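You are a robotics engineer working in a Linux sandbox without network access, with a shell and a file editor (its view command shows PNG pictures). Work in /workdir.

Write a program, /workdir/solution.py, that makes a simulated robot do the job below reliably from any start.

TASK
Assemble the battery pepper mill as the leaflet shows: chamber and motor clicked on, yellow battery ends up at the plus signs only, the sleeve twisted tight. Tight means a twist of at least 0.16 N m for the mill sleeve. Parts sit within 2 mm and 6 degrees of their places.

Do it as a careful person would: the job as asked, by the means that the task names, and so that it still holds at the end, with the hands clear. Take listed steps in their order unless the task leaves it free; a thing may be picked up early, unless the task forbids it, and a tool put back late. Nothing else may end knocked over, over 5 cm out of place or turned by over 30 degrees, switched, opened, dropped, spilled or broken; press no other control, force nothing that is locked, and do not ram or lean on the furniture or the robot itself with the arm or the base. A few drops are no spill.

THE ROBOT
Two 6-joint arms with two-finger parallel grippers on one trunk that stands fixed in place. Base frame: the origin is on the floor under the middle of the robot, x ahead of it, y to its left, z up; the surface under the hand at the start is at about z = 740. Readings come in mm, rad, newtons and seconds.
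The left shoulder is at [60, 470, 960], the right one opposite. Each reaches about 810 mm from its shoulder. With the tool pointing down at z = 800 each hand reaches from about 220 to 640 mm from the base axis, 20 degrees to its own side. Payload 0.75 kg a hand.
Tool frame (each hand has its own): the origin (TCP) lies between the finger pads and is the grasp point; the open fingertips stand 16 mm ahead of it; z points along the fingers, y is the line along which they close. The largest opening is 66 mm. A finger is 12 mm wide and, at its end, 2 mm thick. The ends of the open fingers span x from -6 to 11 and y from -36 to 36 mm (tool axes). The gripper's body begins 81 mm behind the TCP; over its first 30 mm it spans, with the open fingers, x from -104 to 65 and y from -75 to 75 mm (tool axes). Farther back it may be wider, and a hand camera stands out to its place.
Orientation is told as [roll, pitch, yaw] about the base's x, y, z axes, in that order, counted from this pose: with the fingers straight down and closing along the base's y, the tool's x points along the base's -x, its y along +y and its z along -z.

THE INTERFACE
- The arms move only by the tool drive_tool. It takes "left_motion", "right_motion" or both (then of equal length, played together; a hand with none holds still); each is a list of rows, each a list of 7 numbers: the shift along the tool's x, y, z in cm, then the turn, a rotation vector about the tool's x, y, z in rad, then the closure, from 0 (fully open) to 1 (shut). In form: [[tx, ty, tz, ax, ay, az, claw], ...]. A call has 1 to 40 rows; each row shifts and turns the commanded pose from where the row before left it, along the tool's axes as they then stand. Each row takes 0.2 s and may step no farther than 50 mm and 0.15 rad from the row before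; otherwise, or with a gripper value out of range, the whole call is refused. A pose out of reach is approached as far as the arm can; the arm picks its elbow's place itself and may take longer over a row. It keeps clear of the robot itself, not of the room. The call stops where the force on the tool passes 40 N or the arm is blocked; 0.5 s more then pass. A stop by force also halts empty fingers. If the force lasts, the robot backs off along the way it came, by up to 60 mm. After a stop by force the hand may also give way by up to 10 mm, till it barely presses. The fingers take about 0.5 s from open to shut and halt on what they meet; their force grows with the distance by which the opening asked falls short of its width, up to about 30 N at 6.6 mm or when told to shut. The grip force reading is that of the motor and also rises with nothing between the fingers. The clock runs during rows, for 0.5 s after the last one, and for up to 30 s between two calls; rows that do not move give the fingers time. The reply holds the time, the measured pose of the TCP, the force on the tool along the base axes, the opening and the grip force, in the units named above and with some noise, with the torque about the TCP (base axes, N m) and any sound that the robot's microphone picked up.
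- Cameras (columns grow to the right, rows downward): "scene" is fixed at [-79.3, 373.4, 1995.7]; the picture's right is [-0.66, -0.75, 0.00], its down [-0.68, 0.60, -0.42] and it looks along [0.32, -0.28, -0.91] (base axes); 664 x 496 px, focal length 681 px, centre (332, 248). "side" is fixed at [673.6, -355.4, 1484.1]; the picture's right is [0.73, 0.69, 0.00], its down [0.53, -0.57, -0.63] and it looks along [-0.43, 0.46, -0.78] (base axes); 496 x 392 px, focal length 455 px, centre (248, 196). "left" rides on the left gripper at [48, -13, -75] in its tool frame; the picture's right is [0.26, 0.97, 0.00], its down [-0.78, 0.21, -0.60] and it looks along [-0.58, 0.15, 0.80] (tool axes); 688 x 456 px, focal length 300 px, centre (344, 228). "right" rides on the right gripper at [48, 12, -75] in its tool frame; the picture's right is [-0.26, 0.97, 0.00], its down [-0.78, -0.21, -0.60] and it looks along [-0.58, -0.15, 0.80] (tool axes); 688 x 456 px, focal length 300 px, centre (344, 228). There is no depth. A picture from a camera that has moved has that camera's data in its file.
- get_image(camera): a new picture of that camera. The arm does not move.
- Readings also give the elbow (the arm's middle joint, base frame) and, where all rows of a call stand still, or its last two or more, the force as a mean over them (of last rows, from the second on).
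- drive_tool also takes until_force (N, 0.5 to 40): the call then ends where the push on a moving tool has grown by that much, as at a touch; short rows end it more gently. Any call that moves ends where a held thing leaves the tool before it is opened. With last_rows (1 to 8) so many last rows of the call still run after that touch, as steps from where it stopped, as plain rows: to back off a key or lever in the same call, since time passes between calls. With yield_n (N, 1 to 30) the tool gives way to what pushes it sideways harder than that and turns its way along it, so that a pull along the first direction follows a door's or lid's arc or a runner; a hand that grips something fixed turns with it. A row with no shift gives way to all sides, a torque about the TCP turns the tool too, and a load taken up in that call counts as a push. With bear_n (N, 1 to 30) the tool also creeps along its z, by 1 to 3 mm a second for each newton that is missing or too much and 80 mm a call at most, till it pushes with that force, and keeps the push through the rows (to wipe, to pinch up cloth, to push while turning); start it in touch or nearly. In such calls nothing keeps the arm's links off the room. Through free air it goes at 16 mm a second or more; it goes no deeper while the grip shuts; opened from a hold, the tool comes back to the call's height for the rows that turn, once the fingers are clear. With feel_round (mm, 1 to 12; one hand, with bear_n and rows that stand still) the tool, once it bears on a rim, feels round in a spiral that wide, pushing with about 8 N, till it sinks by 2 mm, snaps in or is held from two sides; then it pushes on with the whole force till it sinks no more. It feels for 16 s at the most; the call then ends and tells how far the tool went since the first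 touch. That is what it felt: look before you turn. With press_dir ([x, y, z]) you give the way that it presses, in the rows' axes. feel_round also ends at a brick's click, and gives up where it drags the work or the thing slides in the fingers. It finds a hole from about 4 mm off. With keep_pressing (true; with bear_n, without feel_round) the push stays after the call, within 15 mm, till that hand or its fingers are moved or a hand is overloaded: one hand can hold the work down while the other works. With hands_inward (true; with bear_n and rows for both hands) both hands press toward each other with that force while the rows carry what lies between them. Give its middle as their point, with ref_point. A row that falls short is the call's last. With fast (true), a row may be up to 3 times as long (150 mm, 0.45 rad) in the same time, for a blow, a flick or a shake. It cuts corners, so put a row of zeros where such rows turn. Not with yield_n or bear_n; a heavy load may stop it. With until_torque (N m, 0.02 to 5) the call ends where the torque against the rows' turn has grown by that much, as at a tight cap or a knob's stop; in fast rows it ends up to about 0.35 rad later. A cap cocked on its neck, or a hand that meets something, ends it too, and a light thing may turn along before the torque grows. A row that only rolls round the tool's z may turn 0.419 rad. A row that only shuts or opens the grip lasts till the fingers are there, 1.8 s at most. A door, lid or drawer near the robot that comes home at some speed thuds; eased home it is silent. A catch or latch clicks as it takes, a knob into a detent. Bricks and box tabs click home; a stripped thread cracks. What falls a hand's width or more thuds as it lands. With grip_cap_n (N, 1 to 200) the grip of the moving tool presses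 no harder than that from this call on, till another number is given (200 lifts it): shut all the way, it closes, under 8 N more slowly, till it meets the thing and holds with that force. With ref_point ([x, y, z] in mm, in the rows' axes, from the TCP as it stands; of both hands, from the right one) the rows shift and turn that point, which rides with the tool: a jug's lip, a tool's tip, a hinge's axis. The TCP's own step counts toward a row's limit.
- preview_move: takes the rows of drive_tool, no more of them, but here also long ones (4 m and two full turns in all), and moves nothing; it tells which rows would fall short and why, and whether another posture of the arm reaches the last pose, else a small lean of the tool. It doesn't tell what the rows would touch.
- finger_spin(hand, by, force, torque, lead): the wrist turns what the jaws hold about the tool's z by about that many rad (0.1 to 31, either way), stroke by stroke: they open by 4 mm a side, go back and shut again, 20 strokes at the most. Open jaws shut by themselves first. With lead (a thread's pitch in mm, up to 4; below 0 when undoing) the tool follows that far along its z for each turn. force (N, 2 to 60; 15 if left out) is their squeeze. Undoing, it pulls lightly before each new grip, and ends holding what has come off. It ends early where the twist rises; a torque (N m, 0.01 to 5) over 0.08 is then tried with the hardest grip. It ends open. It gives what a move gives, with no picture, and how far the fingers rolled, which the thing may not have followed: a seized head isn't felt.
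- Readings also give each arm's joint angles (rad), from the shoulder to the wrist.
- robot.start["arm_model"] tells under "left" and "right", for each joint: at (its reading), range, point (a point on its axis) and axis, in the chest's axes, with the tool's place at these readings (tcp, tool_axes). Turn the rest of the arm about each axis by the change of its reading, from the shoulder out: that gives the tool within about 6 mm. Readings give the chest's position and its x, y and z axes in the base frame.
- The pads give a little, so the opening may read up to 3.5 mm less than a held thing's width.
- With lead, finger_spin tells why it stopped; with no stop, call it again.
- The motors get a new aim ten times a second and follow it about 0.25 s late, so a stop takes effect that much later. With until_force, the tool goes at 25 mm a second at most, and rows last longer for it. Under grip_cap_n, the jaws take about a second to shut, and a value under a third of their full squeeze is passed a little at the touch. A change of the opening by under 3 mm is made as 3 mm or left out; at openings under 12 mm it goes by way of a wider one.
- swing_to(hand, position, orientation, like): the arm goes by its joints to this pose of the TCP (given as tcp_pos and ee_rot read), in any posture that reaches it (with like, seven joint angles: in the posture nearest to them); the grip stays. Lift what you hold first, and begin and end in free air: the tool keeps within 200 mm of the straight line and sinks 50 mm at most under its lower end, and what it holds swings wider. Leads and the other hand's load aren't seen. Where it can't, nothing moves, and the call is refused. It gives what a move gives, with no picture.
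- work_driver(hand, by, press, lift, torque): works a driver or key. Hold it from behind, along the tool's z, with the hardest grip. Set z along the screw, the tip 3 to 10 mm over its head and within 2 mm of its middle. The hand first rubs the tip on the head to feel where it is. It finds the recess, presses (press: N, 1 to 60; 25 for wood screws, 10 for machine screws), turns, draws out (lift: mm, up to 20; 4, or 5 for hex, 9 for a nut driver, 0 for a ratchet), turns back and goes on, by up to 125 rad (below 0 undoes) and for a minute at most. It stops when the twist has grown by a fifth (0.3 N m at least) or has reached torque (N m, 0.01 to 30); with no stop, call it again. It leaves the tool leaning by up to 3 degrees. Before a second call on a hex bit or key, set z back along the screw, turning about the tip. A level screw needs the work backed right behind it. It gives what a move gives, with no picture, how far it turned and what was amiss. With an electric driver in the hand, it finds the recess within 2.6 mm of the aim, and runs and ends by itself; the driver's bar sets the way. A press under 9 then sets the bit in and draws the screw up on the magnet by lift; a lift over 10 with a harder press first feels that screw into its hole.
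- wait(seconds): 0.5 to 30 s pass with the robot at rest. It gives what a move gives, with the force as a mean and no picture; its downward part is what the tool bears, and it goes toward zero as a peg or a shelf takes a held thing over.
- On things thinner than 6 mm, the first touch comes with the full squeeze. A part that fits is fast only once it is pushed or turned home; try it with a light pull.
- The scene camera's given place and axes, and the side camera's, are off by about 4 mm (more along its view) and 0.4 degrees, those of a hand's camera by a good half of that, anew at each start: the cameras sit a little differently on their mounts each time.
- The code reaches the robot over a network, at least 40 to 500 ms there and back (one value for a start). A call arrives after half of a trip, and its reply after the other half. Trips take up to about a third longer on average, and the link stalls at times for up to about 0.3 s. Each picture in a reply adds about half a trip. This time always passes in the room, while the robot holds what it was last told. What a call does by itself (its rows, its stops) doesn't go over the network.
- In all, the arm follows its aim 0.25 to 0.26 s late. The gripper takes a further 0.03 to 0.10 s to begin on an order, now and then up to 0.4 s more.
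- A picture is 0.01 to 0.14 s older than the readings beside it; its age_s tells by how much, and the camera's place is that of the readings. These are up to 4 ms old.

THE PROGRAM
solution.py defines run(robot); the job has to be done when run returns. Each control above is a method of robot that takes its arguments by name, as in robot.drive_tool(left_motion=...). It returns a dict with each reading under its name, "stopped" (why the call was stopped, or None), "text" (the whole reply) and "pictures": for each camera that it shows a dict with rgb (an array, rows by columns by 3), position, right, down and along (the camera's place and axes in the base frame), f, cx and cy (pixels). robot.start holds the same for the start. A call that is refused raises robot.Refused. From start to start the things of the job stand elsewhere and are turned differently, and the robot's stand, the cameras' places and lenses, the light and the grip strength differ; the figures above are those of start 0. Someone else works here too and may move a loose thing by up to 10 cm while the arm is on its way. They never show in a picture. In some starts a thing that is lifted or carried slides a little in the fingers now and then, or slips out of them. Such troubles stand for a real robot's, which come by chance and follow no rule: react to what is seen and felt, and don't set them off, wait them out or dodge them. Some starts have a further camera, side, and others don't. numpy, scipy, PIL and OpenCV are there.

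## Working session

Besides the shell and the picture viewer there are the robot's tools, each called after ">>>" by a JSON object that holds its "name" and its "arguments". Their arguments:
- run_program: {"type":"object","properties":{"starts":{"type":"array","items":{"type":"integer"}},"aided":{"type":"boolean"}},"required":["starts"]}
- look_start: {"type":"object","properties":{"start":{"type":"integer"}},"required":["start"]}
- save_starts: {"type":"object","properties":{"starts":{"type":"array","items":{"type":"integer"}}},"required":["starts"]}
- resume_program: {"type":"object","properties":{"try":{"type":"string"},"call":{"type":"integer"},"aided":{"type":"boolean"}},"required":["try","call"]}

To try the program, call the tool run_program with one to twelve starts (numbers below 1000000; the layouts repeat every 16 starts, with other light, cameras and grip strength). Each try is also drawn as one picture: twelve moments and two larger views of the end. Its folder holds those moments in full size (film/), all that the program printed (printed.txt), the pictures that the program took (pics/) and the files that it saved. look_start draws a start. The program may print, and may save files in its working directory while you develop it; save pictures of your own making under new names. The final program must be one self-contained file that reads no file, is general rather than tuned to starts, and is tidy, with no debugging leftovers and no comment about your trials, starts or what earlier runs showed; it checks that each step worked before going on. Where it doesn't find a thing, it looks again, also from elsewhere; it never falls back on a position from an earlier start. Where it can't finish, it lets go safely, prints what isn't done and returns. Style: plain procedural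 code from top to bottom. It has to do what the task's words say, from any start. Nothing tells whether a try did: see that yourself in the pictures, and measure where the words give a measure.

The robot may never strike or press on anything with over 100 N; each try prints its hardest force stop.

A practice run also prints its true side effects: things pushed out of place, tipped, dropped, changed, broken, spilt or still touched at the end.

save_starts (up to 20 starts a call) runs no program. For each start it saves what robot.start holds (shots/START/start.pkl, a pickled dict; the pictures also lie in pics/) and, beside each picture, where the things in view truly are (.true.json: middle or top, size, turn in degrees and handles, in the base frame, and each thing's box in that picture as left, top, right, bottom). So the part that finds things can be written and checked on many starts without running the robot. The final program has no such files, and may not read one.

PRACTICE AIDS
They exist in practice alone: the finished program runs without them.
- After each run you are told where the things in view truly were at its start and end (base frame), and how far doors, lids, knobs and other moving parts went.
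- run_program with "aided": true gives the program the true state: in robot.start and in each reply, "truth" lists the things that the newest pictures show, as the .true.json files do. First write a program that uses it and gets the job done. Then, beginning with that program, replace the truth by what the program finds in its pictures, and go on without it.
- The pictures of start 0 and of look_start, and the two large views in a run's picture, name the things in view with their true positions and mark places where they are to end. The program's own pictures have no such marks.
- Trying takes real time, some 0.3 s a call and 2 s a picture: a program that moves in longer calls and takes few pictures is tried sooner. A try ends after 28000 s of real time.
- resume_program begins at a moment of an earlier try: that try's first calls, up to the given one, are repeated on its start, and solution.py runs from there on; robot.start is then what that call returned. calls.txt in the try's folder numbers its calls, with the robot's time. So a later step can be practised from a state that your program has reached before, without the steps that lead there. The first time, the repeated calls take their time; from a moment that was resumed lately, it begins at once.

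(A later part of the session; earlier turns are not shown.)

```bash
cd /workdir; cat dev/src/a_head.py dev/src/b_kin.py dev/src/c_move.py
```

```text
"""Assembles the battery pepper mill.

The program calibrates both arms from their own pictures, finds the parts, and then fits them
one by one in the order of the leaflet. Lengths are in mm and angles in rad, in the base frame.
"""
import itertools

import cv2
import numpy as np
from scipy import ndimage
from scipy.spatial import ConvexHull
from scipy.spatial.transform import Rotation

HANDS = ('left', 'right')
OTHER = {'left': 'right', 'right': 'left'}
UP = np.array([0.0, 0.0, 1.0])
TABLE, BOARD = 740.0, 750.0


class Record:
    """A plain bundle of named values."""

    def __init__(self, **values):
        vars(self).update(values)


class Trouble(Exception):
    """A step did not work out; the text says what was seen or felt."""


ARM = {}
WORLD = Record()


# ---------------------------------------------------------------- geometry

def unit(v):
    return v / np.linalg.norm(v, axis=-1, keepdims=True)


def norm(v):
    return np.linalg.norm(v, axis=-1)


def turn(vector):
    return Rotation.from_rotvec(vector).as_matrix()


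def turn_vector(matrix):
    return Rotation.from_matrix(matrix).as_rotvec()


def about(axis, angle):
    """Rotation matrices about the x, y or z axis (0, 1, 2), for one angle or an array of them."""
    c, s = np.cos(angle), np.sin(angle)
    i, j = (axis + 1) % 3, (axis + 2) % 3
    m = np.zeros(np.shape(angle) + (3, 3))
    m[..., axis, axis] = 1.0
    m[..., i, i], m[..., j, j], m[..., i, j], m[..., j, i] = c, c, -s, s
    return m


def angle_between(a, b):
    return float(np.arctan2(norm(np.cross(a, b)), np.dot(a, b)))


def turn_onto(a, b):
    """The smallest rotation that takes direction a to direction b."""
    axis = np.cross(a, b)
    if norm(axis) < 1e-9:
        axis = np.cross(a, np.eye(3)[np.argmin(np.abs(a))])
    return turn(unit(axis) * angle_between(a, b))


def heading(azimuth, elevation=0.0):
    return np.array([np.cos(azimuth) * np.cos(elevation), np.sin(azimuth) * np.cos(elevation),
                     np.sin(elevation)])


def tool_axes(azimuth, dip, roll):
    """A tool that points to the azimuth, dipping below the level; at roll 0 its camera is below."""
    return about(2, azimuth) @ about(1, np.pi / 2 + dip) @ about(2, roll)


def steps(first, last, spacing):
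    return np.linspace(first, last, int(np.ceil(abs(last - first) / spacing)) + 1)


def wrap(angle):
    return (angle + np.pi) % (2 * np.pi) - np.pi


# ---------------------------------------------------------------- kinematics

SIDE = {'left': 1.0, 'right': -1.0}
SHOULDER = {hand: np.array([60.0, 470.0 * SIDE[hand], 960.0]) for hand in HANDS}
UPPER_ARM = np.array([59.55, 0.0, 300.0])
FOREARM, WRIST_TO_TCP = 300.0, 199.75
FULL_OPENING = 66.0
# The wrist is kept bent to one side, so no path crosses its singular straight posture.
JOINT_LOW = np.array([-2.9, -1.7, 0.36, -2.95, 0.22, -2.95])
JOINT_HIGH = np.array([2.9, 1.15, 2.95, 2.95, 2.08, 2.95])


def base_pose(hand, ideal=False):
    """The place and axes of an arm's base: as calibrated, or as the robot's own readings assume."""
    return (SHOULDER[hand], np.eye(3)) if ideal else (SHOULDER[hand] + ARM[hand].base[:3], ARM[hand].tilt)


def chain(hand, q, ideal=False):
    """Joint axes, points on them, and the TCP's place and axes, for one or many postures."""
    q, sign, (origin, tilt) = np.asarray(q, float), -SIDE[hand], base_pose(hand, ideal)
    waist = tilt @ about(2, sign * q[..., 0])
    upper = waist @ about(1, q[..., 1])
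    fore = upper @ about(1, q[..., 2])
    rolled = fore @ about(2, sign * q[..., 3])
    rot = rolled @ about(1, q[..., 4]) @ about(2, sign * q[..., 5])
    elbow = origin + upper @ UPPER_ARM
    wrist = elbow + FOREARM * fore[..., 2]
    shoulder = np.broadcast_to(origin, elbow.shape)
    axes = np.stack([sign * waist[..., 2], waist[..., 1], waist[..., 1], sign * fore[..., 2],
                     rolled[..., 1], sign * rot[..., 2]], axis=-2)
    points = np.stack([shoulder, shoulder, elbow, wrist, wrist, wrist], axis=-2)
    return axes, points, wrist + WRIST_TO_TCP * rot[..., 2], rot


def forward(hand, q, ideal=False):
    return chain(hand, q, ideal)[2:]


def jacobian(hand, q, point=None):
    """How a point of the tool (the TCP if none is given) shifts and turns with each joint."""
    axes, points, tcp, _ = chain(hand, q)
    return np.vstack([np.cross(axes, (tcp if point is None else point) - points).T, axes.T])


def inverse(hand, pos, rot):
    """The postures for one or many poses of the TCP; NaN where they are outside the working range."""
    sign, (origin, tilt) = -SIDE[hand], base_pose(hand)
    wrist, rot = (pos - WRIST_TO_TCP * rot[..., 2] - origin) @ tilt, tilt.T @ rot
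    upper, crank = norm(UPPER_ARM), np.arctan2(UPPER_ARM[0], UPPER_ARM[2])
    bend = np.arccos(np.clip((norm(wrist) ** 2 - upper ** 2 - FOREARM ** 2) / (2 * upper * FOREARM), -1, 1))
    azimuth = np.arctan2(wrist[..., 1], wrist[..., 0])
    lean = (np.arctan2(norm(wrist[..., :2]), wrist[..., 2])
            - np.arctan2(FOREARM * np.sin(bend), upper + FOREARM * np.cos(bend)))
    m = about(1, -lean - bend) @ about(2, -azimuth) @ rot
    q = np.stack([sign * azimuth, lean - crank, bend + crank, sign * np.arctan2(m[..., 1, 2], m[..., 0, 2]),
                  np.arccos(m[..., 2, 2].clip(-1, 1)), sign * np.arctan2(m[..., 2, 1], -m[..., 2, 0])], axis=-1)
    return np.where(leeway(q)[..., None] >= 0, q, np.nan)


def leeway(q):
    """How far the joint that is nearest to the end of its range is from it."""
    return np.minimum(q - JOINT_LOW, JOINT_HIGH - q).min(axis=-1)


def posture_near(hand, pos, rot, q, ideal=False):
    """The posture for a pose that lies close to that of posture q."""
    weight = np.array([1, 1, 1, 200, 200, 200.0])
    for _ in range(4):
        p, r = forward(hand, q, ideal)
        jac = jacobian(hand, q) * weight[:, None]
        miss = np.r_[pos - p, turn_vector(rot @ r.T)] * weight
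        q = q + np.linalg.solve(jac.T @ jac + 25 * np.eye(6), jac.T @ miss)
    return q


def harmonics(q):
    return np.array([np.ones(6), np.sin(q), np.cos(q)])


def joint_error(hand, q):
    """By how much the true joint angles exceed the readings, near this posture."""
    return (ARM[hand].offset * harmonics(q)).sum(axis=0)


def set_calibration(hand, values):
    arm = ARM[hand]
    arm.calibration, arm.offset = values, values[:18].reshape(3, 6)
    arm.base, arm.tilt, arm.mount = values[18:24], turn(values[21:24]), values[24:]


# ---------------------------------------------------------------- moving the arms

# Friction lets each joint trail its command by up to this much, either way.
PLAY = np.array([0.002, 0.017, 0.006, 0.002, 0.004, 0.003])
STIFFNESS = np.array([150.0, 200.0, 330.0, 50.0, 90.0, 40.0]) * 1000
LEVER = np.array([500.0, 500.0, 400.0, 200.0, 250.0, 60.0])


def take_readings(reply):
    for hand, arm in ARM.items():
        arm.read_pos = np.array(reply[hand + '_tcp_pos'])
        arm.read_rot = (Rotation.from_euler('xyz', reply[hand + '_ee_rot']).as_matrix()
                        @ np.diag([-1.0, 1.0, -1.0]))
        joints = np.delete(reply[hand + '_joint angles'], 2)
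        arm.read = posture_near(hand, arm.read_pos, arm.read_rot, joints, ideal=True)
        arm.width = reply[hand + '_width']
        arm.force = np.array(reply[hand + '_ft_force'])
        arm.moment = np.array(reply[hand + '_moment'])
    WORLD.reply = reply
    return reply


def start_arms(robot):
    WORLD.robot = robot
    for hand in HANDS:
        ARM[hand] = Record(claw=0.0, held=None, slack=np.zeros(6), biases=[])
        set_calibration(hand, np.zeros(30))
    take_readings(robot.start)
    for arm in ARM.values():
        arm.command = arm.read.copy()


def posture(hand):
    """The true joint angles."""
    return ARM[hand].read + joint_error(hand, ARM[hand].read)


def tool_pose(hand):
    return forward(hand, posture(hand))


def rows_through(hand, commands):
    """Rows of drive_tool that take the command through these postures, straight in joint space."""
    arm = ARM[hand]
    rows, last = [], arm.command
    for command in commands:
        for count in itertools.count(max(1, int(np.abs(command - last).max() / 0.2 + 0.999))):
            pos, rot = forward(hand, np.linspace(last, command, count + 1), ideal=True)
            shifts = np.einsum('nji,nj->ni', rot[:-1], np.diff(pos, axis=0))
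            turns = turn_vector(rot[:-1].transpose(0, 2, 1) @ rot[1:])
            if norm(shifts).max() < 48 and norm(turns).max() < 0.145:
                break
        rows += np.c_[shifts / 10, turns, np.full(count, arm.claw)].tolist()
        last = command
    return rows


def still_rows(hand, count):
    return [[0.0] * 6 + [ARM[hand].claw] for _ in range(count)]


def drive(commands, rest=0, **options):
    """Plays lists of commanded postures, one list for each hand named. Tells why it stopped."""
    rows = {hand: rows_through(hand, path) for hand, path in commands.items()}
    length = max(len(r) for r in rows.values()) + rest
    rows = {hand: r + still_rows(hand, length - len(r)) for hand, r in rows.items()}
    for first in range(0, length, 40):
        motions = {hand + '_motion': r[first:first + 40] for hand, r in rows.items()}
        reply = take_readings(WORLD.robot.drive_tool(**motions, **options))
        if reply['stopped']:
            for hand in commands:
                ARM[hand].command = ARM[hand].read.copy()
            return reply['stopped']
        short = [hand for hand in commands if any(key.startswith(hand + ' hand') for key in reply)]
        if short:
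            for hand in commands:
                anchor(hand)
            return 'a row fell short'
    for hand, path in commands.items():
        if len(path):
            ARM[hand].command = np.array(path[-1])
    return None


def anchor(hand):
    """Makes the commanded pose known again by commanding the pose that is read."""
    arm = ARM[hand]
    take_readings(WORLD.robot.swing_to(
        hand=hand, position=WORLD.reply[hand + '_tcp_pos'], orientation=WORLD.reply[hand + '_ee_rot'],
        like=WORLD.reply[hand + '_joint angles']))


def follow(hand, path, fine=False, rest=0, **options):
    """Moves along true postures, taking up the play of each joint that has to move.

    A fine move builds on the present command, so that it also makes up for a steady error.
    """
    arm = ARM[hand]
    start, first = posture(hand), arm.command
    last, slack, commands = start, arm.slack, []
    error = arm.command - arm.slack - start + joint_error(hand, start) if fine else np.zeros(6)
    for q in path:
        moving = np.abs(q - last) * LEVER > 0.15
        slack = np.where(moving, np.sign(q - last) * PLAY, slack)
        last = np.where(moving, q, last)
        commands.append(last - joint_error(hand, last) + slack + error)
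    stopped = drive({hand: commands}, rest, **options)
    if stopped:
        arm.slack = np.zeros(6)
    elif fine:
        arm.slack = np.clip(arm.slack + arm.command - first - (posture(hand) - start), -PLAY, PLAY)
    else:
        arm.slack = slack
    return stopped


def pose_error(hand, pos, rot, point=np.zeros(3)):
    """How far a point of the tool (tool frame) is from where this pose puts it, and the angle."""
    p, r = tool_pose(hand)
    return pos + rot @ point - p - r @ point, norm(turn_vector(rot @ r.T))


def set_opening(hand, width, **options):
    ARM[hand].claw = float(np.clip(1 - width / FULL_OPENING, 0, 1))
    return drive({hand: []}, rest=1, **options)
```

```bash
cd /workdir; cat dev/src/d_cam.py dev/src/d_shape.py
```

```text
# ---------------------------------------------------------------- cameras

def camera_mount(hand, error=np.zeros(6)):
    """Place and axes of a hand's camera in its tool frame, with the mounting error applied."""
    s = SIDE[hand]
    along = unit(np.array([-0.5769, 0.1527 * s, 0.8024]))
    right = unit(np.cross([0.0, 0.0, s], along) * -s)
    axes = np.stack([right, np.cross(along, right), along], axis=1)
    return np.array([47.65, -12.7 * s, -75.05]) + error[:3], turn(error[3:]) @ axes


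def place_view(view):
    """Works out where a picture was taken from, and where both hands were, with the present calibration."""
    hand, arm = view.camera, ARM[view.camera]
    bias = np.median(arm.biases, axis=0)
    place, axes = camera_mount(hand)
    rot = turn(-bias[3:]) @ view.given_rot @ axes.T
    view.reads[hand] = posture_near(hand, view.given_pos - bias[:3] - rot @ place, rot, view.reads[hand], True)
    view.hands = {h: (*forward(h, q + joint_error(h, q)), view.widths[h]) for h, q in view.reads.items()}
    place, axes = camera_mount(hand, arm.mount)
    pos, rot = view.hands[hand][:2]
    view.pos, view.rot = pos + rot @ place, rot @ axes


def look(hand):
    """A new picture from a hand's camera."""
    picture, arm = WORLD.robot.get_image(camera=hand)['pictures'][hand], ARM[hand]
    view = Record(camera=hand, rgb=np.asarray(picture['rgb'], np.uint8), f=picture['f'], layers={},
                  centre=np.array([picture['cx'], picture['cy']]) - 0.5, given_pos=np.array(picture['position']),
                  given_rot=turn(turn_vector(np.array([picture['right'], picture['down'], picture['along']]).T)),
                  reads={h: ARM[h].read for h in HANDS}, widths={h: ARM[h].width for h in HANDS})
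    place, axes = camera_mount(hand)
    arm.biases.append(np.r_[view.given_pos - arm.read_pos - arm.read_rot @ place,
                            turn_vector(view.given_rot @ (arm.read_rot @ axes).T)])
    place_view(view)
    return view


def project(view, points):
    """Pixel positions and depths of points."""
    local = (points - view.pos) @ view.rot
    depth = local[..., 2]
    return local[..., :2] / np.maximum(depth, 1.0)[..., None] * view.f + view.centre, depth


def pixel_slopes(view, pixels, depth):
    """How the pixel positions of some points change as the points move."""
    slopes = np.dstack([np.broadcast_to(view.f * np.eye(2), (len(depth), 2, 2)), view.centre - pixels])
    return slopes / np.maximum(depth, 20)[:, None, None] @ view.rot.T


def rays(view, pixels):
    pixels = np.asarray(pixels, float)
    return unit(np.concatenate([(pixels - view.centre) / view.f, np.ones(pixels.shape[:-1] + (1,))],
                               axis=-1) @ view.rot.T)


def in_picture(view, pixels, depth):
    return (depth > 25) & np.all((pixels > 3) & (pixels < np.array(view.rgb.shape[1::-1]) - 4), axis=-1)


def sample(image, pixels):
    pixels = pixels.astype(np.float32)
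    return cv2.remap(image, pixels[..., 0], pixels[..., 1], cv2.INTER_LINEAR,
                     borderMode=cv2.BORDER_REPLICATE).astype(np.float32)


# ---------------------------------------------------------------- colours

def ramp(value, zero, one):
    return np.clip((value - zero) / (one - zero), 0, 1)


def balance_white(views, points):
    """Takes each camera's white from the paper around the printed points that it sees."""
    for hand in HANDS:
        colours = []
        for view in (v for v in views if v.camera == hand):
            pixels, depth = project(view, points + [0, 6, 0])
            pixels = pixels[in_picture(view, pixels, depth)].astype(int)
            colours.append(view.rgb[pixels[:, 1], pixels[:, 0]])
        colours = np.concatenate(colours)
        ARM[hand].white = np.median(colours[colours.min(axis=1) >= np.percentile(colours.min(axis=1), 70)], axis=0)


def layers(view):
    """A picture's tones, for finding edges, and how like each colour its pixels are (0 to 255)."""
    if not view.layers:
        image = cv2.GaussianBlur(view.rgb, (0, 0), 0.7) / ARM[view.camera].white.astype(np.float32)
        red, green, blue = cv2.split(np.log(image + 0.06))
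        warm, sunny, light = red - green, green - blue, image.max(axis=2)
        grey = ramp(np.abs(warm), 0.2, 0.12) * ramp(np.abs(sunny), 0.21, 0.13)
        maps = dict(red=ramp(warm - sunny, 0.2, 0.45), green=ramp(warm, -0.12, -0.3),
                    yellow=ramp(sunny - np.abs(warm), 0.45, 0.7), pale=grey * ramp(light, 0.2, 0.35),
                    dark=grey * ramp(light, 0.7, 0.5),
                    board=ramp(warm, 0.17, 0.12) * ramp(sunny, 0.12, 0.2) * ramp(light, 0.4, 0.55),
                    tone=(0.8 * image) ** 0.7)
        view.layers = {name: (255 * m.clip(0, 1)).astype(np.uint8) for name, m in maps.items()}
    return view.layers


def colour_map(view, colours):
    return np.maximum.reduce([layers(view)[name] for name in colours])


# ---------------------------------------------------------------- shapes of the parts

GRAIN, BORDER = 0.25, 40.0


def ring_points(radius, height, azimuth):
    radius, height, azimuth = np.broadcast_arrays(radius, height, azimuth)
    return np.stack([radius * np.cos(azimuth), radius * np.sin(azimuth), height], axis=-1)


def revolve(name, outline, zones, marks=None):
    """A round part. Its outline runs counterclockwise as (radius, height, chamfer) corners.

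    Zones tell its colours from one height to another; marks are further edges on its surface.
    """
    outline = np.array(outline, float)
    corners, chamfers = outline[:, :2], outline[:, 2]
    ways = unit(np.roll(corners, -1, axis=0) - corners)
    radius, height = corners.max(axis=0)
    half = round((radius + BORDER) / GRAIN)
    solid = np.zeros((round((height + 2 * BORDER) / GRAIN), 2 * half), np.uint8)
    for side in (1, -1):
        cv2.fillPoly(solid, [np.rint((corners * [side, 1] + [0, BORDER]) / GRAIN + [half, 0]).astype(np.int32)], 1)
    field = GRAIN * (ndimage.distance_transform_edt(1 - solid) - ndimage.distance_transform_edt(solid))
    heights = steps(0.5, height - 0.5, 12)
    radii = [GRAIN * np.flatnonzero(solid[round((h + BORDER) / GRAIN), half:])[-1] for h in heights]
    skin = [ring_points(r, h, steps(0, 2 * np.pi, 12 / (r + 6))[1:]) for r, h in zip(radii, heights)]
    return Record(name=name, corners=corners, chamfers=chamfers, ways=ways, normals=ways[:, ::-1] * [1, -1],
                  radius=radius, height=height, field=field[:, half:].astype(np.float32),
                  skin=np.concatenate(skin), zones=zones, marks=marks)


def shape_distance(shape, points):
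    """Signed distance of points (in the part's frame) from its surface."""
    rows, columns = shape.field.shape
    radius, height = np.hypot(points[..., 0], points[..., 1]), points[..., 2]
    row = np.clip((height + BORDER) / GRAIN + 0.5, 0, rows - 1).astype(int)
    column = np.clip(radius / GRAIN + 0.5, 0, columns - 1).astype(int)
    return np.maximum(shape.field[row, column],
                      np.maximum(radius - shape.radius, np.abs(height - shape.height / 2) - shape.height / 2))


# The motor's x axis points at a plus label. The wells at the plus labels come first.
WELL_AZIMUTHS = np.radians([0, 180, 90, 270])
WELLS = ring_points(12.7, 105.0, WELL_AZIMUTHS)
LABEL_FROM, LABEL_TO, LABEL_SPAN = 80.0, 104.0, 0.39


def motor_marks():
    """Points, directions and normals along the rims of the wells and the borders of the labels."""
    around, across = np.arange(20) * np.pi / 10, np.linspace(-0.7, 0.7, 5) * LABEL_SPAN
    heights, marks = np.linspace(LABEL_FROM + 3, LABEL_TO - 3, 6), []
    for well, azimuth in zip(WELLS, WELL_AZIMUTHS):
        marks.append((well + ring_points(8.4, 0.0, around), ring_points(1.0, 0.0, around + np.pi / 2), UP))
        marks.append((ring_points(22.9, LABEL_FROM, azimuth + across),
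                      ring_points(1.0, 0.0, azimuth + across + np.pi / 2), heading(azimuth)))
        for border in (azimuth - LABEL_SPAN, azimuth + LABEL_SPAN):
            marks.append((ring_points(22.9, heights, border), UP, heading(border)))
    return np.concatenate([np.broadcast_arrays(*mark) for mark in marks], axis=1)


FOOT = revolve('foot', [(0, 0, 0), (26, 0, 0.6), (26, 33, 0.3), (21.8, 33, 0), (21.8, 41, 1), (13.3, 41, 1.2),
                        (13.3, 25, 0), (0, 25, 0)], [(['red'], 0, 41)])
RING = revolve('burr ring', [(8.3, 0, 0.5), (13, 0, 0.8), (13, 16, 0.8), (8.3, 16, 1.2)], [(['pale'], 0, 16)])
SHAFT = revolve('burr shaft', [(0, 0, 0), (8, 0, 0.6), (8, 6.5, 0), (3.9, 18, 0), (2.8, 18, 0), (2.8, 27, 0),
                               (5.6, 29, 0), (5.6, 42, 0), (2.8, 42, 0), (2.8, 55.5, 0), (1.4, 58, 0), (0, 58, 0)],
                [(['pale'], 0, 18), (['pale'], 28, 42)])
CHAMBER = revolve('chamber', [(22, 0, 0), (25.3, 0, 0), (26, 37, 0), (26, 45, 0.6), (22, 45, 1.2), (22, 37, 0)],
                  [(['pale'], 0, 45)])
MOTOR = revolve('motor', [(0, 3, 0), (3.3, 3, 0), (5.8, 0, 0), (21.7, 0, 1), (21.7, 7, 0), (26, 7, 0.5), (26, 11, 0.5),
                          (22.8, 11, 0), (22.8, 105, 0.8), (0, 105, 0)],
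                [(['dark'], 0, 75), (['green', 'yellow'], LABEL_FROM, LABEL_TO)], motor_marks())
BATTERY = revolve('battery', [(0, 0, 0), (7, 0, 0.5), (7, 35, 0), (7, 49.2, 0.6), (2.7, 49.2, 0), (2.7, 50.3, 0),
                              (0, 50.3, 0)], [(['green'], 0, 35), (['yellow'], 35, 49)])
SLEEVE = revolve('sleeve', [(23.1, 0, 0.8), (26, 0, 0.3), (26, 124, 0), (24.4, 130, 0), (18.6, 138, 0), (10, 138, 0),
                            (10, 146, 1), (0, 146, 0), (0, 115, 0), (23.1, 115, 0)], [(['red'], 0, 138)])


# ---------------------------------------------------------------- shape of a gripper

def hull(corners):
    corners = np.array(corners, float)
    return Record(corners=corners, planes=np.unique(ConvexHull(corners).equations.round(5), axis=0))


def convex(sections, spacing):
    """A convex solid through rectangles (z, x from, x to, y from, y to), with points all over its skin."""
    sections = np.array(sorted(sections), float)
    solid, skin = hull([(x, y, s[0]) for s in sections for x in s[1:3] for y in s[3:5]]), []
    for z in steps(sections[0, 0], sections[-1, 0], spacing):
        x0, x1, y0, y1 = (np.interp(z, sections[:, 0], sections[:, i]) for i in range(1, 5))
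        skin += [(x, y, z) for x in steps(x0, x1, spacing) for y in steps(y0, y1, spacing)
                 if x in (x0, x1) or y in (y0, y1) or z in sections[[0, -1], 0]]
    solid.skin = np.array(skin)
    return solid


def solid_distance(solid, points):
    """Signed distance from a convex solid; near its edges it comes out a little short."""
    return (points @ solid.planes[:, :3].T + solid.planes[:, 3]).max(axis=-1)


# The finger on the tool's +y side when shut, its pad, and the rest of the gripper.
FINGERTIP = 16.0
FINGER = [convex([(16.5, 0, 8, 0, 2), (0, -4, 11.5, 1.5, 9), (-20, -13, 16, 3, 18), (-42, -20, 21, 5, 25)], 8),
          convex([(-38, -19, 22, 5, 24), (-44, -23, 26, 5, 27), (-57, -24, 26, 5, 31), (-72, -22, 21, 5, 36)], 17)]
PAD = convex([(FINGERTIP, -6, 8, 0, 2), (0, -6, 10, 0, 2)], 4)
BODY = [convex([(-70, -24, 24, -76, 76), (-102, -36, 30, -76, 76)], 18),
        convex([(-68, 38, 60, -24, 24), (-92, 25, 65, -24, 24)], 17),
        convex([(-92, -104, -85, -24, 24), (-112, -106, -20, -24, 24), (-140, -85, -20, -24, 24)], 25),
        convex([(-100, -40, 26, -24, 24), (-150, -38, 38, -38, 38), (-225, -38, 38, -38, 38)], 32)]


def crosses(solid, origin, ends, margin):
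    """Which of the straight lines from the origin to the ends pass through a convex solid."""
    normals = solid.planes[:, :3]
    outside = normals @ origin + solid.planes[:, 3] - margin
    rate = (ends - origin) @ normals.T
    at = -outside / np.where(np.abs(rate) < 1e-9, 1e-9, rate)
    return np.where(rate < 0, at, 0).max(axis=-1) < np.where(rate >= 0, at, 1).min(axis=-1).clip(max=1)


def behind_grippers(view, points, margin=1.0):
    """Which points a gripper hides in a picture."""
    hidden = np.zeros(len(points), bool)
    for hand, (pos, rot, width) in view.hands.items():
        origin, ends = (view.pos - pos) @ rot, (points - pos) @ rot
        for side in (1, -1):
            flip, gap = np.array([1, side, 1]), np.array([0, width / 2, 0])
            for solid in FINGER:
                hidden |= crosses(solid, origin * flip - gap, ends * flip - gap, margin)
        if hand != view.camera:
            for solid in BODY:
                hidden |= crosses(solid, origin, ends, margin + 2)
    return hidden


def covered_pixels(view, solids=()):
    """The pixels of a picture that show a gripper or one of these solids."""
    rows, columns = view.rgb.shape[:2]
    grid = np.stack(np.meshgrid(np.arange(4, columns, 8), np.arange(4, rows, 8)), axis=-1)
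    ends = view.pos + 2000 * rays(view, grid).reshape(-1, 3)
    hidden = behind_grippers(view, ends, 1.5)
    for solid in solids:
        hidden |= crosses(solid, view.pos, ends, 3.0)
    return cv2.resize(hidden.reshape(grid.shape[:2]).astype(np.uint8), (columns, rows),
                      interpolation=cv2.INTER_NEAREST)
```

```bash
cd /workdir; cat dev/src/e_cal.py dev/src/f_fit.py
```

```text
# ---------------------------------------------------------------- calibration

# Poses of the left hand for the survey (x, y, z, azimuth, dip, roll); the right hand mirrors them.
SURVEY = [(290, 70, 965, 0, 90, 10), (260, 60, 1000, 0, 90, 20), (440, 150, 980, 0, 90, -10),
          (400, 380, 990, -110, 75, -150), (410, 290, 1000, -110, 45, -170), (320, 340, 990, -40, 45, -170),
          (450, 320, 970, -60, 45, -110), (380, 380, 970, -90, 60, -110), (450, 260, 955, 0, 90, 70),
          (330, 240, 1000, 40, 60, 170), (350, 180, 1000, 40, 30, -160), (480, 200, 965, 30, 60, -170),
          (300, 420, 980, -30, 38, 40)]
PARKING = (300, 340, 1020, 0, 90, 0)
# How far each arm may be off: joint zeros, their change with the angle, the base, the camera's mount.
CALIBRATION_SPREAD = np.tile([0.03, 0.02, 0.02, 0.04, 0.04, 0.08] + [0.002] * 12
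                             + [1, 1, 1, 0.005, 0.005, 0.0001] + [3, 2, 3, 0.003, 0.003, 0.003], 2)


def mirrored_posture(hand, pose):
    x, y, z, azimuth, dip, roll = pose
    s = SIDE[hand]
    return inverse(hand, np.array([x, s * y, z], float), tool_axes(*np.radians([s * azimuth, dip, s * roll])))


def features(view):
    grey = cv2.cvtColor(view.rgb, cv2.COLOR_RGB2GRAY)
    grey = np.clip(grey * (150.0 / max(np.percentile(grey, 70), 30)), 0, 255).astype(np.uint8)
    free = cv2.erode(1 - covered_pixels(view), np.ones((11, 11), np.uint8))
    spots, descriptors = cv2.SIFT_create(1500, contrastThreshold=0.012, enable_precise_upscale=True
                                         ).detectAndCompute(grey, free)
    if descriptors is None:
        return np.zeros((0, 2)), np.zeros((0, 128), np.float32)
    return np.array([s.pt for s in spots]), np.sqrt(descriptors / descriptors.sum(axis=1, keepdims=True))


def match_features(a, b, slack):
    """Index pairs of like features whose rays meet, within slack rad, over the table."""
    if min(len(a.spots), len(b.spots)) < 10 or norm(a.pos - b.pos) < 25:
        return []
    ray_a, ray_b = rays(a, a.spots), rays(b, b.spots)
    across = unit(np.cross(unit(b.pos - a.pos), ray_a))
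    distance = 2 - 2 * a.descriptors @ b.descriptors.T + 9.0 * (np.abs(across @ ray_b.T) > 2 * slack + 0.03)
    best = distance.argmin(axis=1)
    first, second = np.partition(distance, 1, axis=1)[:, :2].T
    index = np.flatnonzero((first < 0.6 * second) & (first < 0.3)
                           & (distance.argmin(axis=0)[best] == np.arange(len(best))))
    index = index[np.abs((across[index] * ray_b[best[index]]).sum(axis=1)) < slack]
    if slack > 0.02:
        if len(index) < 12:
            return []
        inliers = cv2.findEssentialMat((a.spots[index] - a.centre) / a.f, (b.spots[best[index]] - b.centre) / b.f,
                                       np.eye(3), cv2.RANSAC, 0.999, 0.8 / a.f)[1]
        index = index[inliers.ravel() > 0] if inliers is not None and inliers.sum() >= 10 else []
    return [(i, best[i]) for i in index]


def meeting_point(origins, directions):
    """The point nearest to some rays, and how well they fix it (0 for parallel rays)."""
    across = np.eye(3) - directions[:, :, None] * directions[:, None, :]
    total = across.sum(axis=0)
    return (np.linalg.solve(total + 1e-9 * np.eye(3), np.einsum('nij,nj->i', across, origins)),
            np.linalg.eigvalsh(total)[0])


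def feature_tracks(views, slack):
    """Points seen in three pictures or more, and their sightings (view, point, column, row)."""
    group = {}
    for i, j in itertools.combinations(range(len(views)), 2):
        for m, n in match_features(views[i], views[j], slack):
            a, b = group.setdefault((i, m), [(i, m)]), group.setdefault((j, n), [(j, n)])
            if a is not b and not {v for v, _ in a} & {v for v, _ in b}:
                a += b
                group.update({key: a for key in b})
    points, sightings = [], []
    for track in {id(t): t for t in group.values() if len(t) >= 3}.values():
        origins = np.array([views[i].pos for i, _ in track])
        directions = np.array([rays(views[i], views[i].spots[k]) for i, k in track])
        point, spread = meeting_point(origins, directions)
        if (spread > 0.02 and 690 < point[2] < 1030
                and norm(unit(point - origins) - directions).max() < slack + 0.01):
            sightings += [(i, len(points), *views[i].spots[k]) for i, k in track]
            points.append(point)
    return np.array(points), np.array(sightings)


def on_table(points):
    """Which points lie in the densest level layer near the table's height."""
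    levels = TABLE + np.arange(-5, 5.1, 0.25)
    level = levels[np.exp(-(points[:, 2, None] - levels) ** 2 / 2).sum(axis=0).argmax()]
    return np.abs(points[:, 2] - level) < 2


def camera_motion(view):
    """How a picture's camera shifts and turns with each of its arm's calibration values."""
    hand, q = view.camera, view.reads[view.camera]
    by_joint, by_base = jacobian(hand, q + joint_error(hand, q), view.pos), np.eye(6)
    by_base[:3, 3:] = np.cross(np.eye(3), view.pos - SHOULDER[hand]).T
    return np.hstack([by_joint * h for h in harmonics(q)] + [by_base, np.kron(np.eye(2), view.hands[hand][1])])


def adjust_bundle(views, points, sightings, scales, grounded):
    """Fits the calibration and the points to the sightings; grounded points are drawn to the table's top.

    Gives the misses in pixels, and how unsure the cameras' places stay.
    """
    seen_by, which, count = sightings[:, 0].astype(int), sightings[:, 1].astype(int), len(points)
    for scale in scales:
        miss = np.zeros((len(which), 2))
        by_point, by_arm = np.zeros((len(which), 2, 3)), np.zeros((len(which), 2, 2, 30))
        for i, view in enumerate(views):
            rows = seen_by == i
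            pixels, depth = project(view, points[which[rows]])
            miss[rows], by_point[rows] = pixels - sightings[rows, 2:], pixel_slopes(view, pixels, depth)
            by_turn = np.cross(by_point[rows], (points[which[rows]] - view.pos)[:, None, :])
            by_arm[rows, :, HANDS.index(view.camera)] = np.dstack([-by_point[rows], by_turn]) @ camera_motion(view)
        root = 2 / np.sqrt(1 + (norm(miss)[:, None] / scale) ** 2) / max(2 * scale, 1.0)
        by_point, by_arm = by_point * root[..., None], by_arm.reshape(-1, 2, 60) * root[..., None]
        own, mixed, pull = np.zeros((count, 3, 3)), np.zeros((count, 60, 3)), np.zeros((count, 3))
        np.add.at(own, which, by_point.transpose(0, 2, 1) @ by_point)
        np.add.at(mixed, which, by_arm.transpose(0, 2, 1) @ by_point)
        np.add.at(pull, which, np.einsum('nki,nk->ni', by_point, root * miss))
        own[grounded, 2, 2] += 1
        pull[grounded, 2] += points[grounded, 2] - TABLE
        own, by_arm = np.linalg.inv(own + 1e-7 * np.eye(3)), by_arm.reshape(-1, 60)
        values, shared = np.concatenate([ARM[hand].calibration for hand in HANDS]), np.hstack(mixed @ own)
        normal = by_arm.T @ by_arm + np.diag(CALIBRATION_SPREAD ** -2.0) - shared @ np.hstack(mixed).T
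        step = np.linalg.solve(normal, shared @ pull.ravel() - by_arm.T @ (root * miss).ravel()
                               - values / CALIBRATION_SPREAD ** 2)
        points -= np.einsum('nij,nj->ni', own, pull + step @ mixed)
        for hand, value in zip(HANDS, (values + step).reshape(2, 30)):
            set_calibration(hand, value)
        for view in views:
            place_view(view)
    return norm(miss), np.sqrt(np.diag(np.linalg.inv(normal))).reshape(2, 30)[:, 24:27].max()


def calibrate(views):
    """Calibrates both arms and their cameras from what their pictures share. Tells whether it worked."""
    for view in views:
        place_view(view)
        view.spots, view.descriptors = features(view)
    for slack, scales in ((0.14, 20 * 0.7 ** np.arange(11)), (0.012, [2, 1, 1, 0.7]), (0.004, [1, 0.6, 0.5, 0.5])):
        points, sightings = feature_tracks(views, slack)
        if len(points) < 30:
            return False
        miss, doubt = adjust_bundle(views, points, sightings, scales, on_table(points) & (slack < 0.01))
        print('DEV cal', len(points), len(sightings), np.median(miss), doubt, ARM['left'].mount[:3], ARM['right'].mount[:3])  # DEV
    WORLD.landmarks = points
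    balance_white(views, points[points[:, 2] > 790])
    return np.median(miss) < 0.6 and doubt < 1.0


# ---------------------------------------------------------------- fitting a part to pictures

MARCH = np.r_[np.arange(1.0, 8, 1.0), 8 * 1.12 ** np.arange(24)]


def new_part(shape, pos, rot):
    """A part whose pose is given in the base frame, or in the tool frame of the hand that holds it."""
    return Record(shape=shape, pos=np.array(pos, float), rot=rot, hand=None, score=0.0)


def middle(part):
    return part.pos + part.rot[:, 2] * part.shape.height / 2


def carrier(part, view=None):
    """The frame that a part's pose is given in, now or at the time of a picture."""
    if part.hand is None:
        return np.zeros(3), np.eye(3)
    return tool_pose(part.hand) if view is None else view.hands[part.hand][:2]


def world_pose(part, view=None):
    pos, rot = carrier(part, view)
    return pos + rot @ part.pos, rot @ part.rot


def model_edges(shape, eye, spacing):
    """Points on the edges that face the eye (part's frame), the edges' directions, and outward normals."""
    count = int(np.clip(2 * np.pi * shape.radius / spacing, 16, 72))
    azimuth = (np.arange(count) + 0.5)[:, None] * 2 * np.pi / count
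    sight = np.stack(np.broadcast_arrays(eye[0] * np.cos(azimuth) + eye[1] * np.sin(azimuth), eye[2]),
                     axis=-1) - shape.corners
    way_in, normal_in = np.roll(shape.ways, 1, axis=0), np.roll(shape.normals, 1, axis=0)
    bisector = unit(normal_in + shape.normals)
    before, after, across = ((sight * n).sum(axis=-1) > 0 for n in (normal_in, shape.normals, bisector))
    early = shape.corners - shape.chamfers[:, None] * way_in
    late = shape.corners + shape.chamfers[:, None] * shape.ways
    on_wall = np.where(np.abs(normal_in[:, :1]) > np.abs(shape.normals[:, :1]), early, late)
    spot = np.where((before == after)[..., None], 0.7 * on_wall + 0.15 * (early + late),
                    np.where((before == across)[..., None], late, early))
    shown = (before | after) & (shape.corners[:, 0] > 0)
    shown &= np.diff(np.floor(np.arange(count + 1)[:, None] * shape.corners[:, 0] / shape.radius), axis=0) > 0
    points = [ring_points(spot[..., 0], spot[..., 1], azimuth)[shown]]
    ways = [ring_points(np.ones(len(early)), 0.0, azimuth + np.pi / 2)[shown]]
    normals = [ring_points(bisector[:, 0], bisector[:, 1], azimuth)[shown]]
    for a, b, normal in zip(late, np.roll(early, -1, axis=0), shape.normals):
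        cosine = (a[0] - normal[1] * (eye[2] - a[1]) / max(normal[0], 1e-6)) / max(np.hypot(*eye[:2]), 1e-6)
        if normal[0] > 0.3 and abs(cosine) < 0.97:
            count = int(norm(b - a) / spacing + 0.7)
            line = a + (b - a) * (np.arange(count)[:, None] + 0.5) / max(count, 1)
            for angle in np.arctan2(eye[1], eye[0]) + np.arccos(cosine) * np.array([1, -1]):
                points.append(ring_points(line[:, 0], line[:, 1], angle))
                ways.append(np.tile(ring_points(*unit(b - a), angle), (count, 1)))
                normals.append(np.tile(ring_points(*normal, angle), (count, 1)))
    edges = np.array([np.concatenate(points), np.concatenate(ways), np.concatenate(normals)])
    if shape.marks is not None:
        facing = (unit(eye - shape.marks[0]) * shape.marks[2]).sum(axis=1) > 0.25
        edges = np.concatenate([edges, shape.marks[:, facing]], axis=1)
    return edges


def behind_part(part, view, points):
    """Which points (base frame) a part hides in a picture. Clear plastic hides nothing."""
    pos, rot = world_pose(part, view)
    local, shape = (points - pos) @ rot, part.shape
    toward = unit((view.pos - pos) @ rot - local)
    centre = np.array([0, 0, shape.height / 2]) - local
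    along, size = (centre * toward).sum(axis=1), np.hypot(shape.radius, shape.height / 2)
    near = ((centre ** 2).sum(axis=1) - along ** 2 < size ** 2) & (along > -size)
    lengths = (along[near, None] - size).clip(min=0) + MARCH
    marched = local[near, None] + lengths[..., None] * toward[near, None]
    inside = shape_distance(shape, marched) < 0
    if shape is CHAMBER:
        inside &= marched[..., 2] > 37
    near[near] = inside.any(axis=1)
    return near


def visible(view, points, parts):
    """Which points a picture shows, with the grippers and these parts in the way."""
    shown = in_picture(view, *project(view, points))
    shown[shown] = ~behind_grippers(view, points[shown])
    for part in parts:
        shown[shown] = ~behind_part(part, view, points[shown])
    return shown


def turn_to_labels(motor, views, others):
    """Turns the motor's model about its axis until its labels lie on those in the pictures."""
    azimuths = np.radians(np.arange(0, 360, 3))
    sign, seen = np.zeros(len(azimuths)), np.zeros(len(azimuths))
    for view, height in itertools.product(views, (LABEL_FROM + 3, LABEL_TO - 3)):
        pos, rot = world_pose(motor, view)
        points = pos + ring_points(23.0, height, azimuths) @ rot.T
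        facing = (unit(view.pos - points) * (ring_points(1.0, 0.0, azimuths) @ rot.T)).sum(axis=1)
        weight, pixels = facing.clip(min=0) * visible(view, points, others), project(view, points)[0][None]
        sign += weight * (sample(layers(view)['yellow'], pixels) - sample(layers(view)['green'], pixels))[0] / 255
        seen += weight
    off = azimuths[:60, None] - azimuths
    pattern = np.sign(np.cos(2 * off)) * (np.abs(wrap(4 * off)) < 4 * LABEL_SPAN)
    match = 2 * pattern @ sign - np.abs(pattern) @ seen
    if np.abs(sign).sum() > 3:
        motor.rot = motor.rot @ about(2, wrap(2 * azimuths[match.argmax()]) / 2)


def edge_evidence(part, pivot, view, drift, others, spread):
    """For each visible edge point: how it moves with the pose and with the picture, and the edges near it.

    The drift is the number of pixels by which the whole picture is taken to be shifted.
    """
    pos, rot = world_pose(part, view)
    origin, frame = carrier(part, view)
    pixel_size = max(norm(origin + frame @ middle(part) - view.pos), 60) / view.f
    points, ways, normals = (a @ rot.T for a in model_edges(part.shape, (view.pos - pos) @ rot, 4 * pixel_size))
    keep = visible(view, pos + points + 0.6 * normals, others)
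    if keep.sum() < 6:
        return None
    points, ways = pos + points[keep], ways[keep]
    pixels, depth = project(view, points)
    by_point = pixel_slopes(view, pixels, depth)
    along = unit(np.einsum('nij,nj->ni', by_point, ways))
    across = along[:, ::-1] * [1, -1]
    by_shift = np.einsum('ni,nij->nj', across, by_point)
    slopes = np.c_[by_shift @ frame, np.cross(points - origin - frame @ pivot, by_shift) @ frame, across]
    reach = int(np.clip(2 * np.percentile(norm(slopes * spread), 80) + 3, 4, 30))
    offsets = np.arange(-reach, reach + 1.0)
    line = (pixels + drift)[:, None] + offsets[:, None] * across[:, None]
    strip = [sample(layers(view)['tone'], line + k * along[:, None]) for k in (-1.5, 0, 1.5)]
    strength = norm(np.gradient(sum(strip), axis=1)) / 3
    lengthwise = norm(strip[2] - strip[0]) / 3
    left, mid, right = strength[:, :-2], strength[:, 1:-1], strength[:, 2:]
    clean = (mid - 1.5 * lengthwise[:, 1:-1]).clip(min=0)
    weight = np.where((mid > left) & (mid >= right), clean ** 2 / (clean ** 2 + 3.0 ** 2), 0)
    if part.shape is not CHAMBER:
        likeness = sample(colour_map(view, [c for zone in part.shape.zones for c in zone[0]]), line)
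        weight *= 0.2 + 0.8 * ndimage.maximum_filter1d(likeness, 5, axis=1)[:, 1:-1] / 255
    found = offsets[1:-1] + np.clip(0.5 * (left - right) / np.minimum(left - 2 * mid + right, -1e-6), -1, 1)
    best = np.argsort(-weight, axis=1)[:, :5]
    return slopes, np.take_along_axis(found, best, axis=1), np.take_along_axis(weight, best, axis=1)


def best_shift(slopes, found, weight, pull, starts):
    """The change that lays most edge points on edges, in units of its spread, tried from several starts."""
    slopes, found, weight = (a.astype(np.float32) for a in (slopes, found, weight))
    shift = np.random.default_rng(0).normal(size=(starts, len(pull))).astype(np.float32)
    shift[0] = 0
    for width in (3.0, 2.5, 2.0, 1.6, 1.3, 1.0, 0.8, 0.7) if starts > 1 else (1.0, 0.8, 0.7, 0.7):
        match = weight / (1 + ((found - (shift @ slopes.T)[:, :, None]) / (2 * width)) ** 2) ** 3
        kept = np.argsort(-match.max(axis=2).mean(axis=1))[:max(1, len(shift) * 3 // 4)]
        share = match[kept] / (match[kept].sum(axis=2, keepdims=True) + 0.3) / (10 * width ** 2)
        normal = (slopes.T * share.sum(axis=2)[:, None]) @ slopes + np.eye(len(pull))
        shift = np.linalg.solve(normal, ((share * found).sum(axis=2) @ slopes + pull)[..., None])[..., 0]
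        shift = shift.astype(np.float32)
    return shift[0], np.linalg.inv(normal[0])


def fit_groups(groups, views, others=(), slop=0.4, starts=30):
    """Moves rigid groups of parts to where their edges lie in the pictures, and scores each part from 0 to 1.

    A group is a list of parts with its spread, which tells how far it may be off: shifts, and turns
    about its first part's middle, in its carrier's axes. All pictures but the last may themselves
    be off by the slop. Gives the covariance of the groups' poses.
    """
    parts, first = [part for group, _ in groups for part in group], 6 * len(groups)
    others = parts + [other for other in others if other not in parts]
    slops = [slop * view.f / max(norm(world_pose(parts[0], view)[0] - view.pos), 80) for view in views[:-1]]
    spreads = np.concatenate([spread for _, spread in groups] + [np.repeat(slops + [1e-3], 2)])
    total = np.zeros(len(spreads))
    for stage in range(3):
        evidence = []
        for (g, (group, _)), (v, view) in itertools.product(enumerate(groups), enumerate(views)):
            columns = np.r_[6 * g:6 * g + 6, first + 2 * v:first + 2 * v + 2]
            for part in group:
                part.score, part.support = 0.0, 0
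                seen = edge_evidence(part, middle(group[0]), view, total[columns[6:]], others,
                                     spreads[columns] * (stage == 0))
                if seen:
                    evidence.append((np.full(len(seen[0]), parts.index(part)),
                                     seen[0] @ np.diag(spreads)[columns], *seen[1:]))
        if not evidence:
            return np.diag(spreads[:first] ** 2)
        owner, slopes, found, weight = (np.concatenate(e) for e in zip(*evidence))
        some = slice(None, None, len(slopes) // 700 + 1 if stage == 0 else 1)
        shift, doubt = best_shift(slopes[some], found[some], weight[some], -total / spreads, 1 if stage else starts)
        total += shift * spreads
        for (group, _), change in zip(groups, (shift * spreads)[:first].reshape(-1, 6)):
            centre, rot = middle(group[0]), turn(change[3:])
            for part in group:
                part.pos, part.rot = centre + change[:3] + rot @ (part.pos - centre), rot @ part.rot
    match = (weight / (1 + ((found - (slopes @ shift)[:, None]) / 1.6) ** 2) ** 2).max(axis=1)
    for i, part in enumerate(parts):
        part.support = (owner == i).sum()
        part.score = match[owner == i].sum() / (part.support + 10)
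    print('DEV fit', [(p.shape.name, round(float(p.score), 2), int(p.support)) for p in parts], (total[:first].reshape(-1, 6) * [1, 1, 1, 57.3, 57.3, 57.3]).round(1).tolist(), total[first:-2].round(1)) if LOUD else 0  # DEV
    return (doubt * np.outer(spreads, spreads))[:first, :first]


def fit_part(part, views, shift, swing, others=(), **options):
    """Fits one part that may be off by about this shift and swing in any direction. Gives its score."""
    if part.shape is MOTOR:
        turn_to_labels(part, views, [other for other in others if other is not part])
    fit_groups([([part], np.r_[np.ones(3) * shift, np.ones(3) * swing])], views, others, **options)
    return part.score
```

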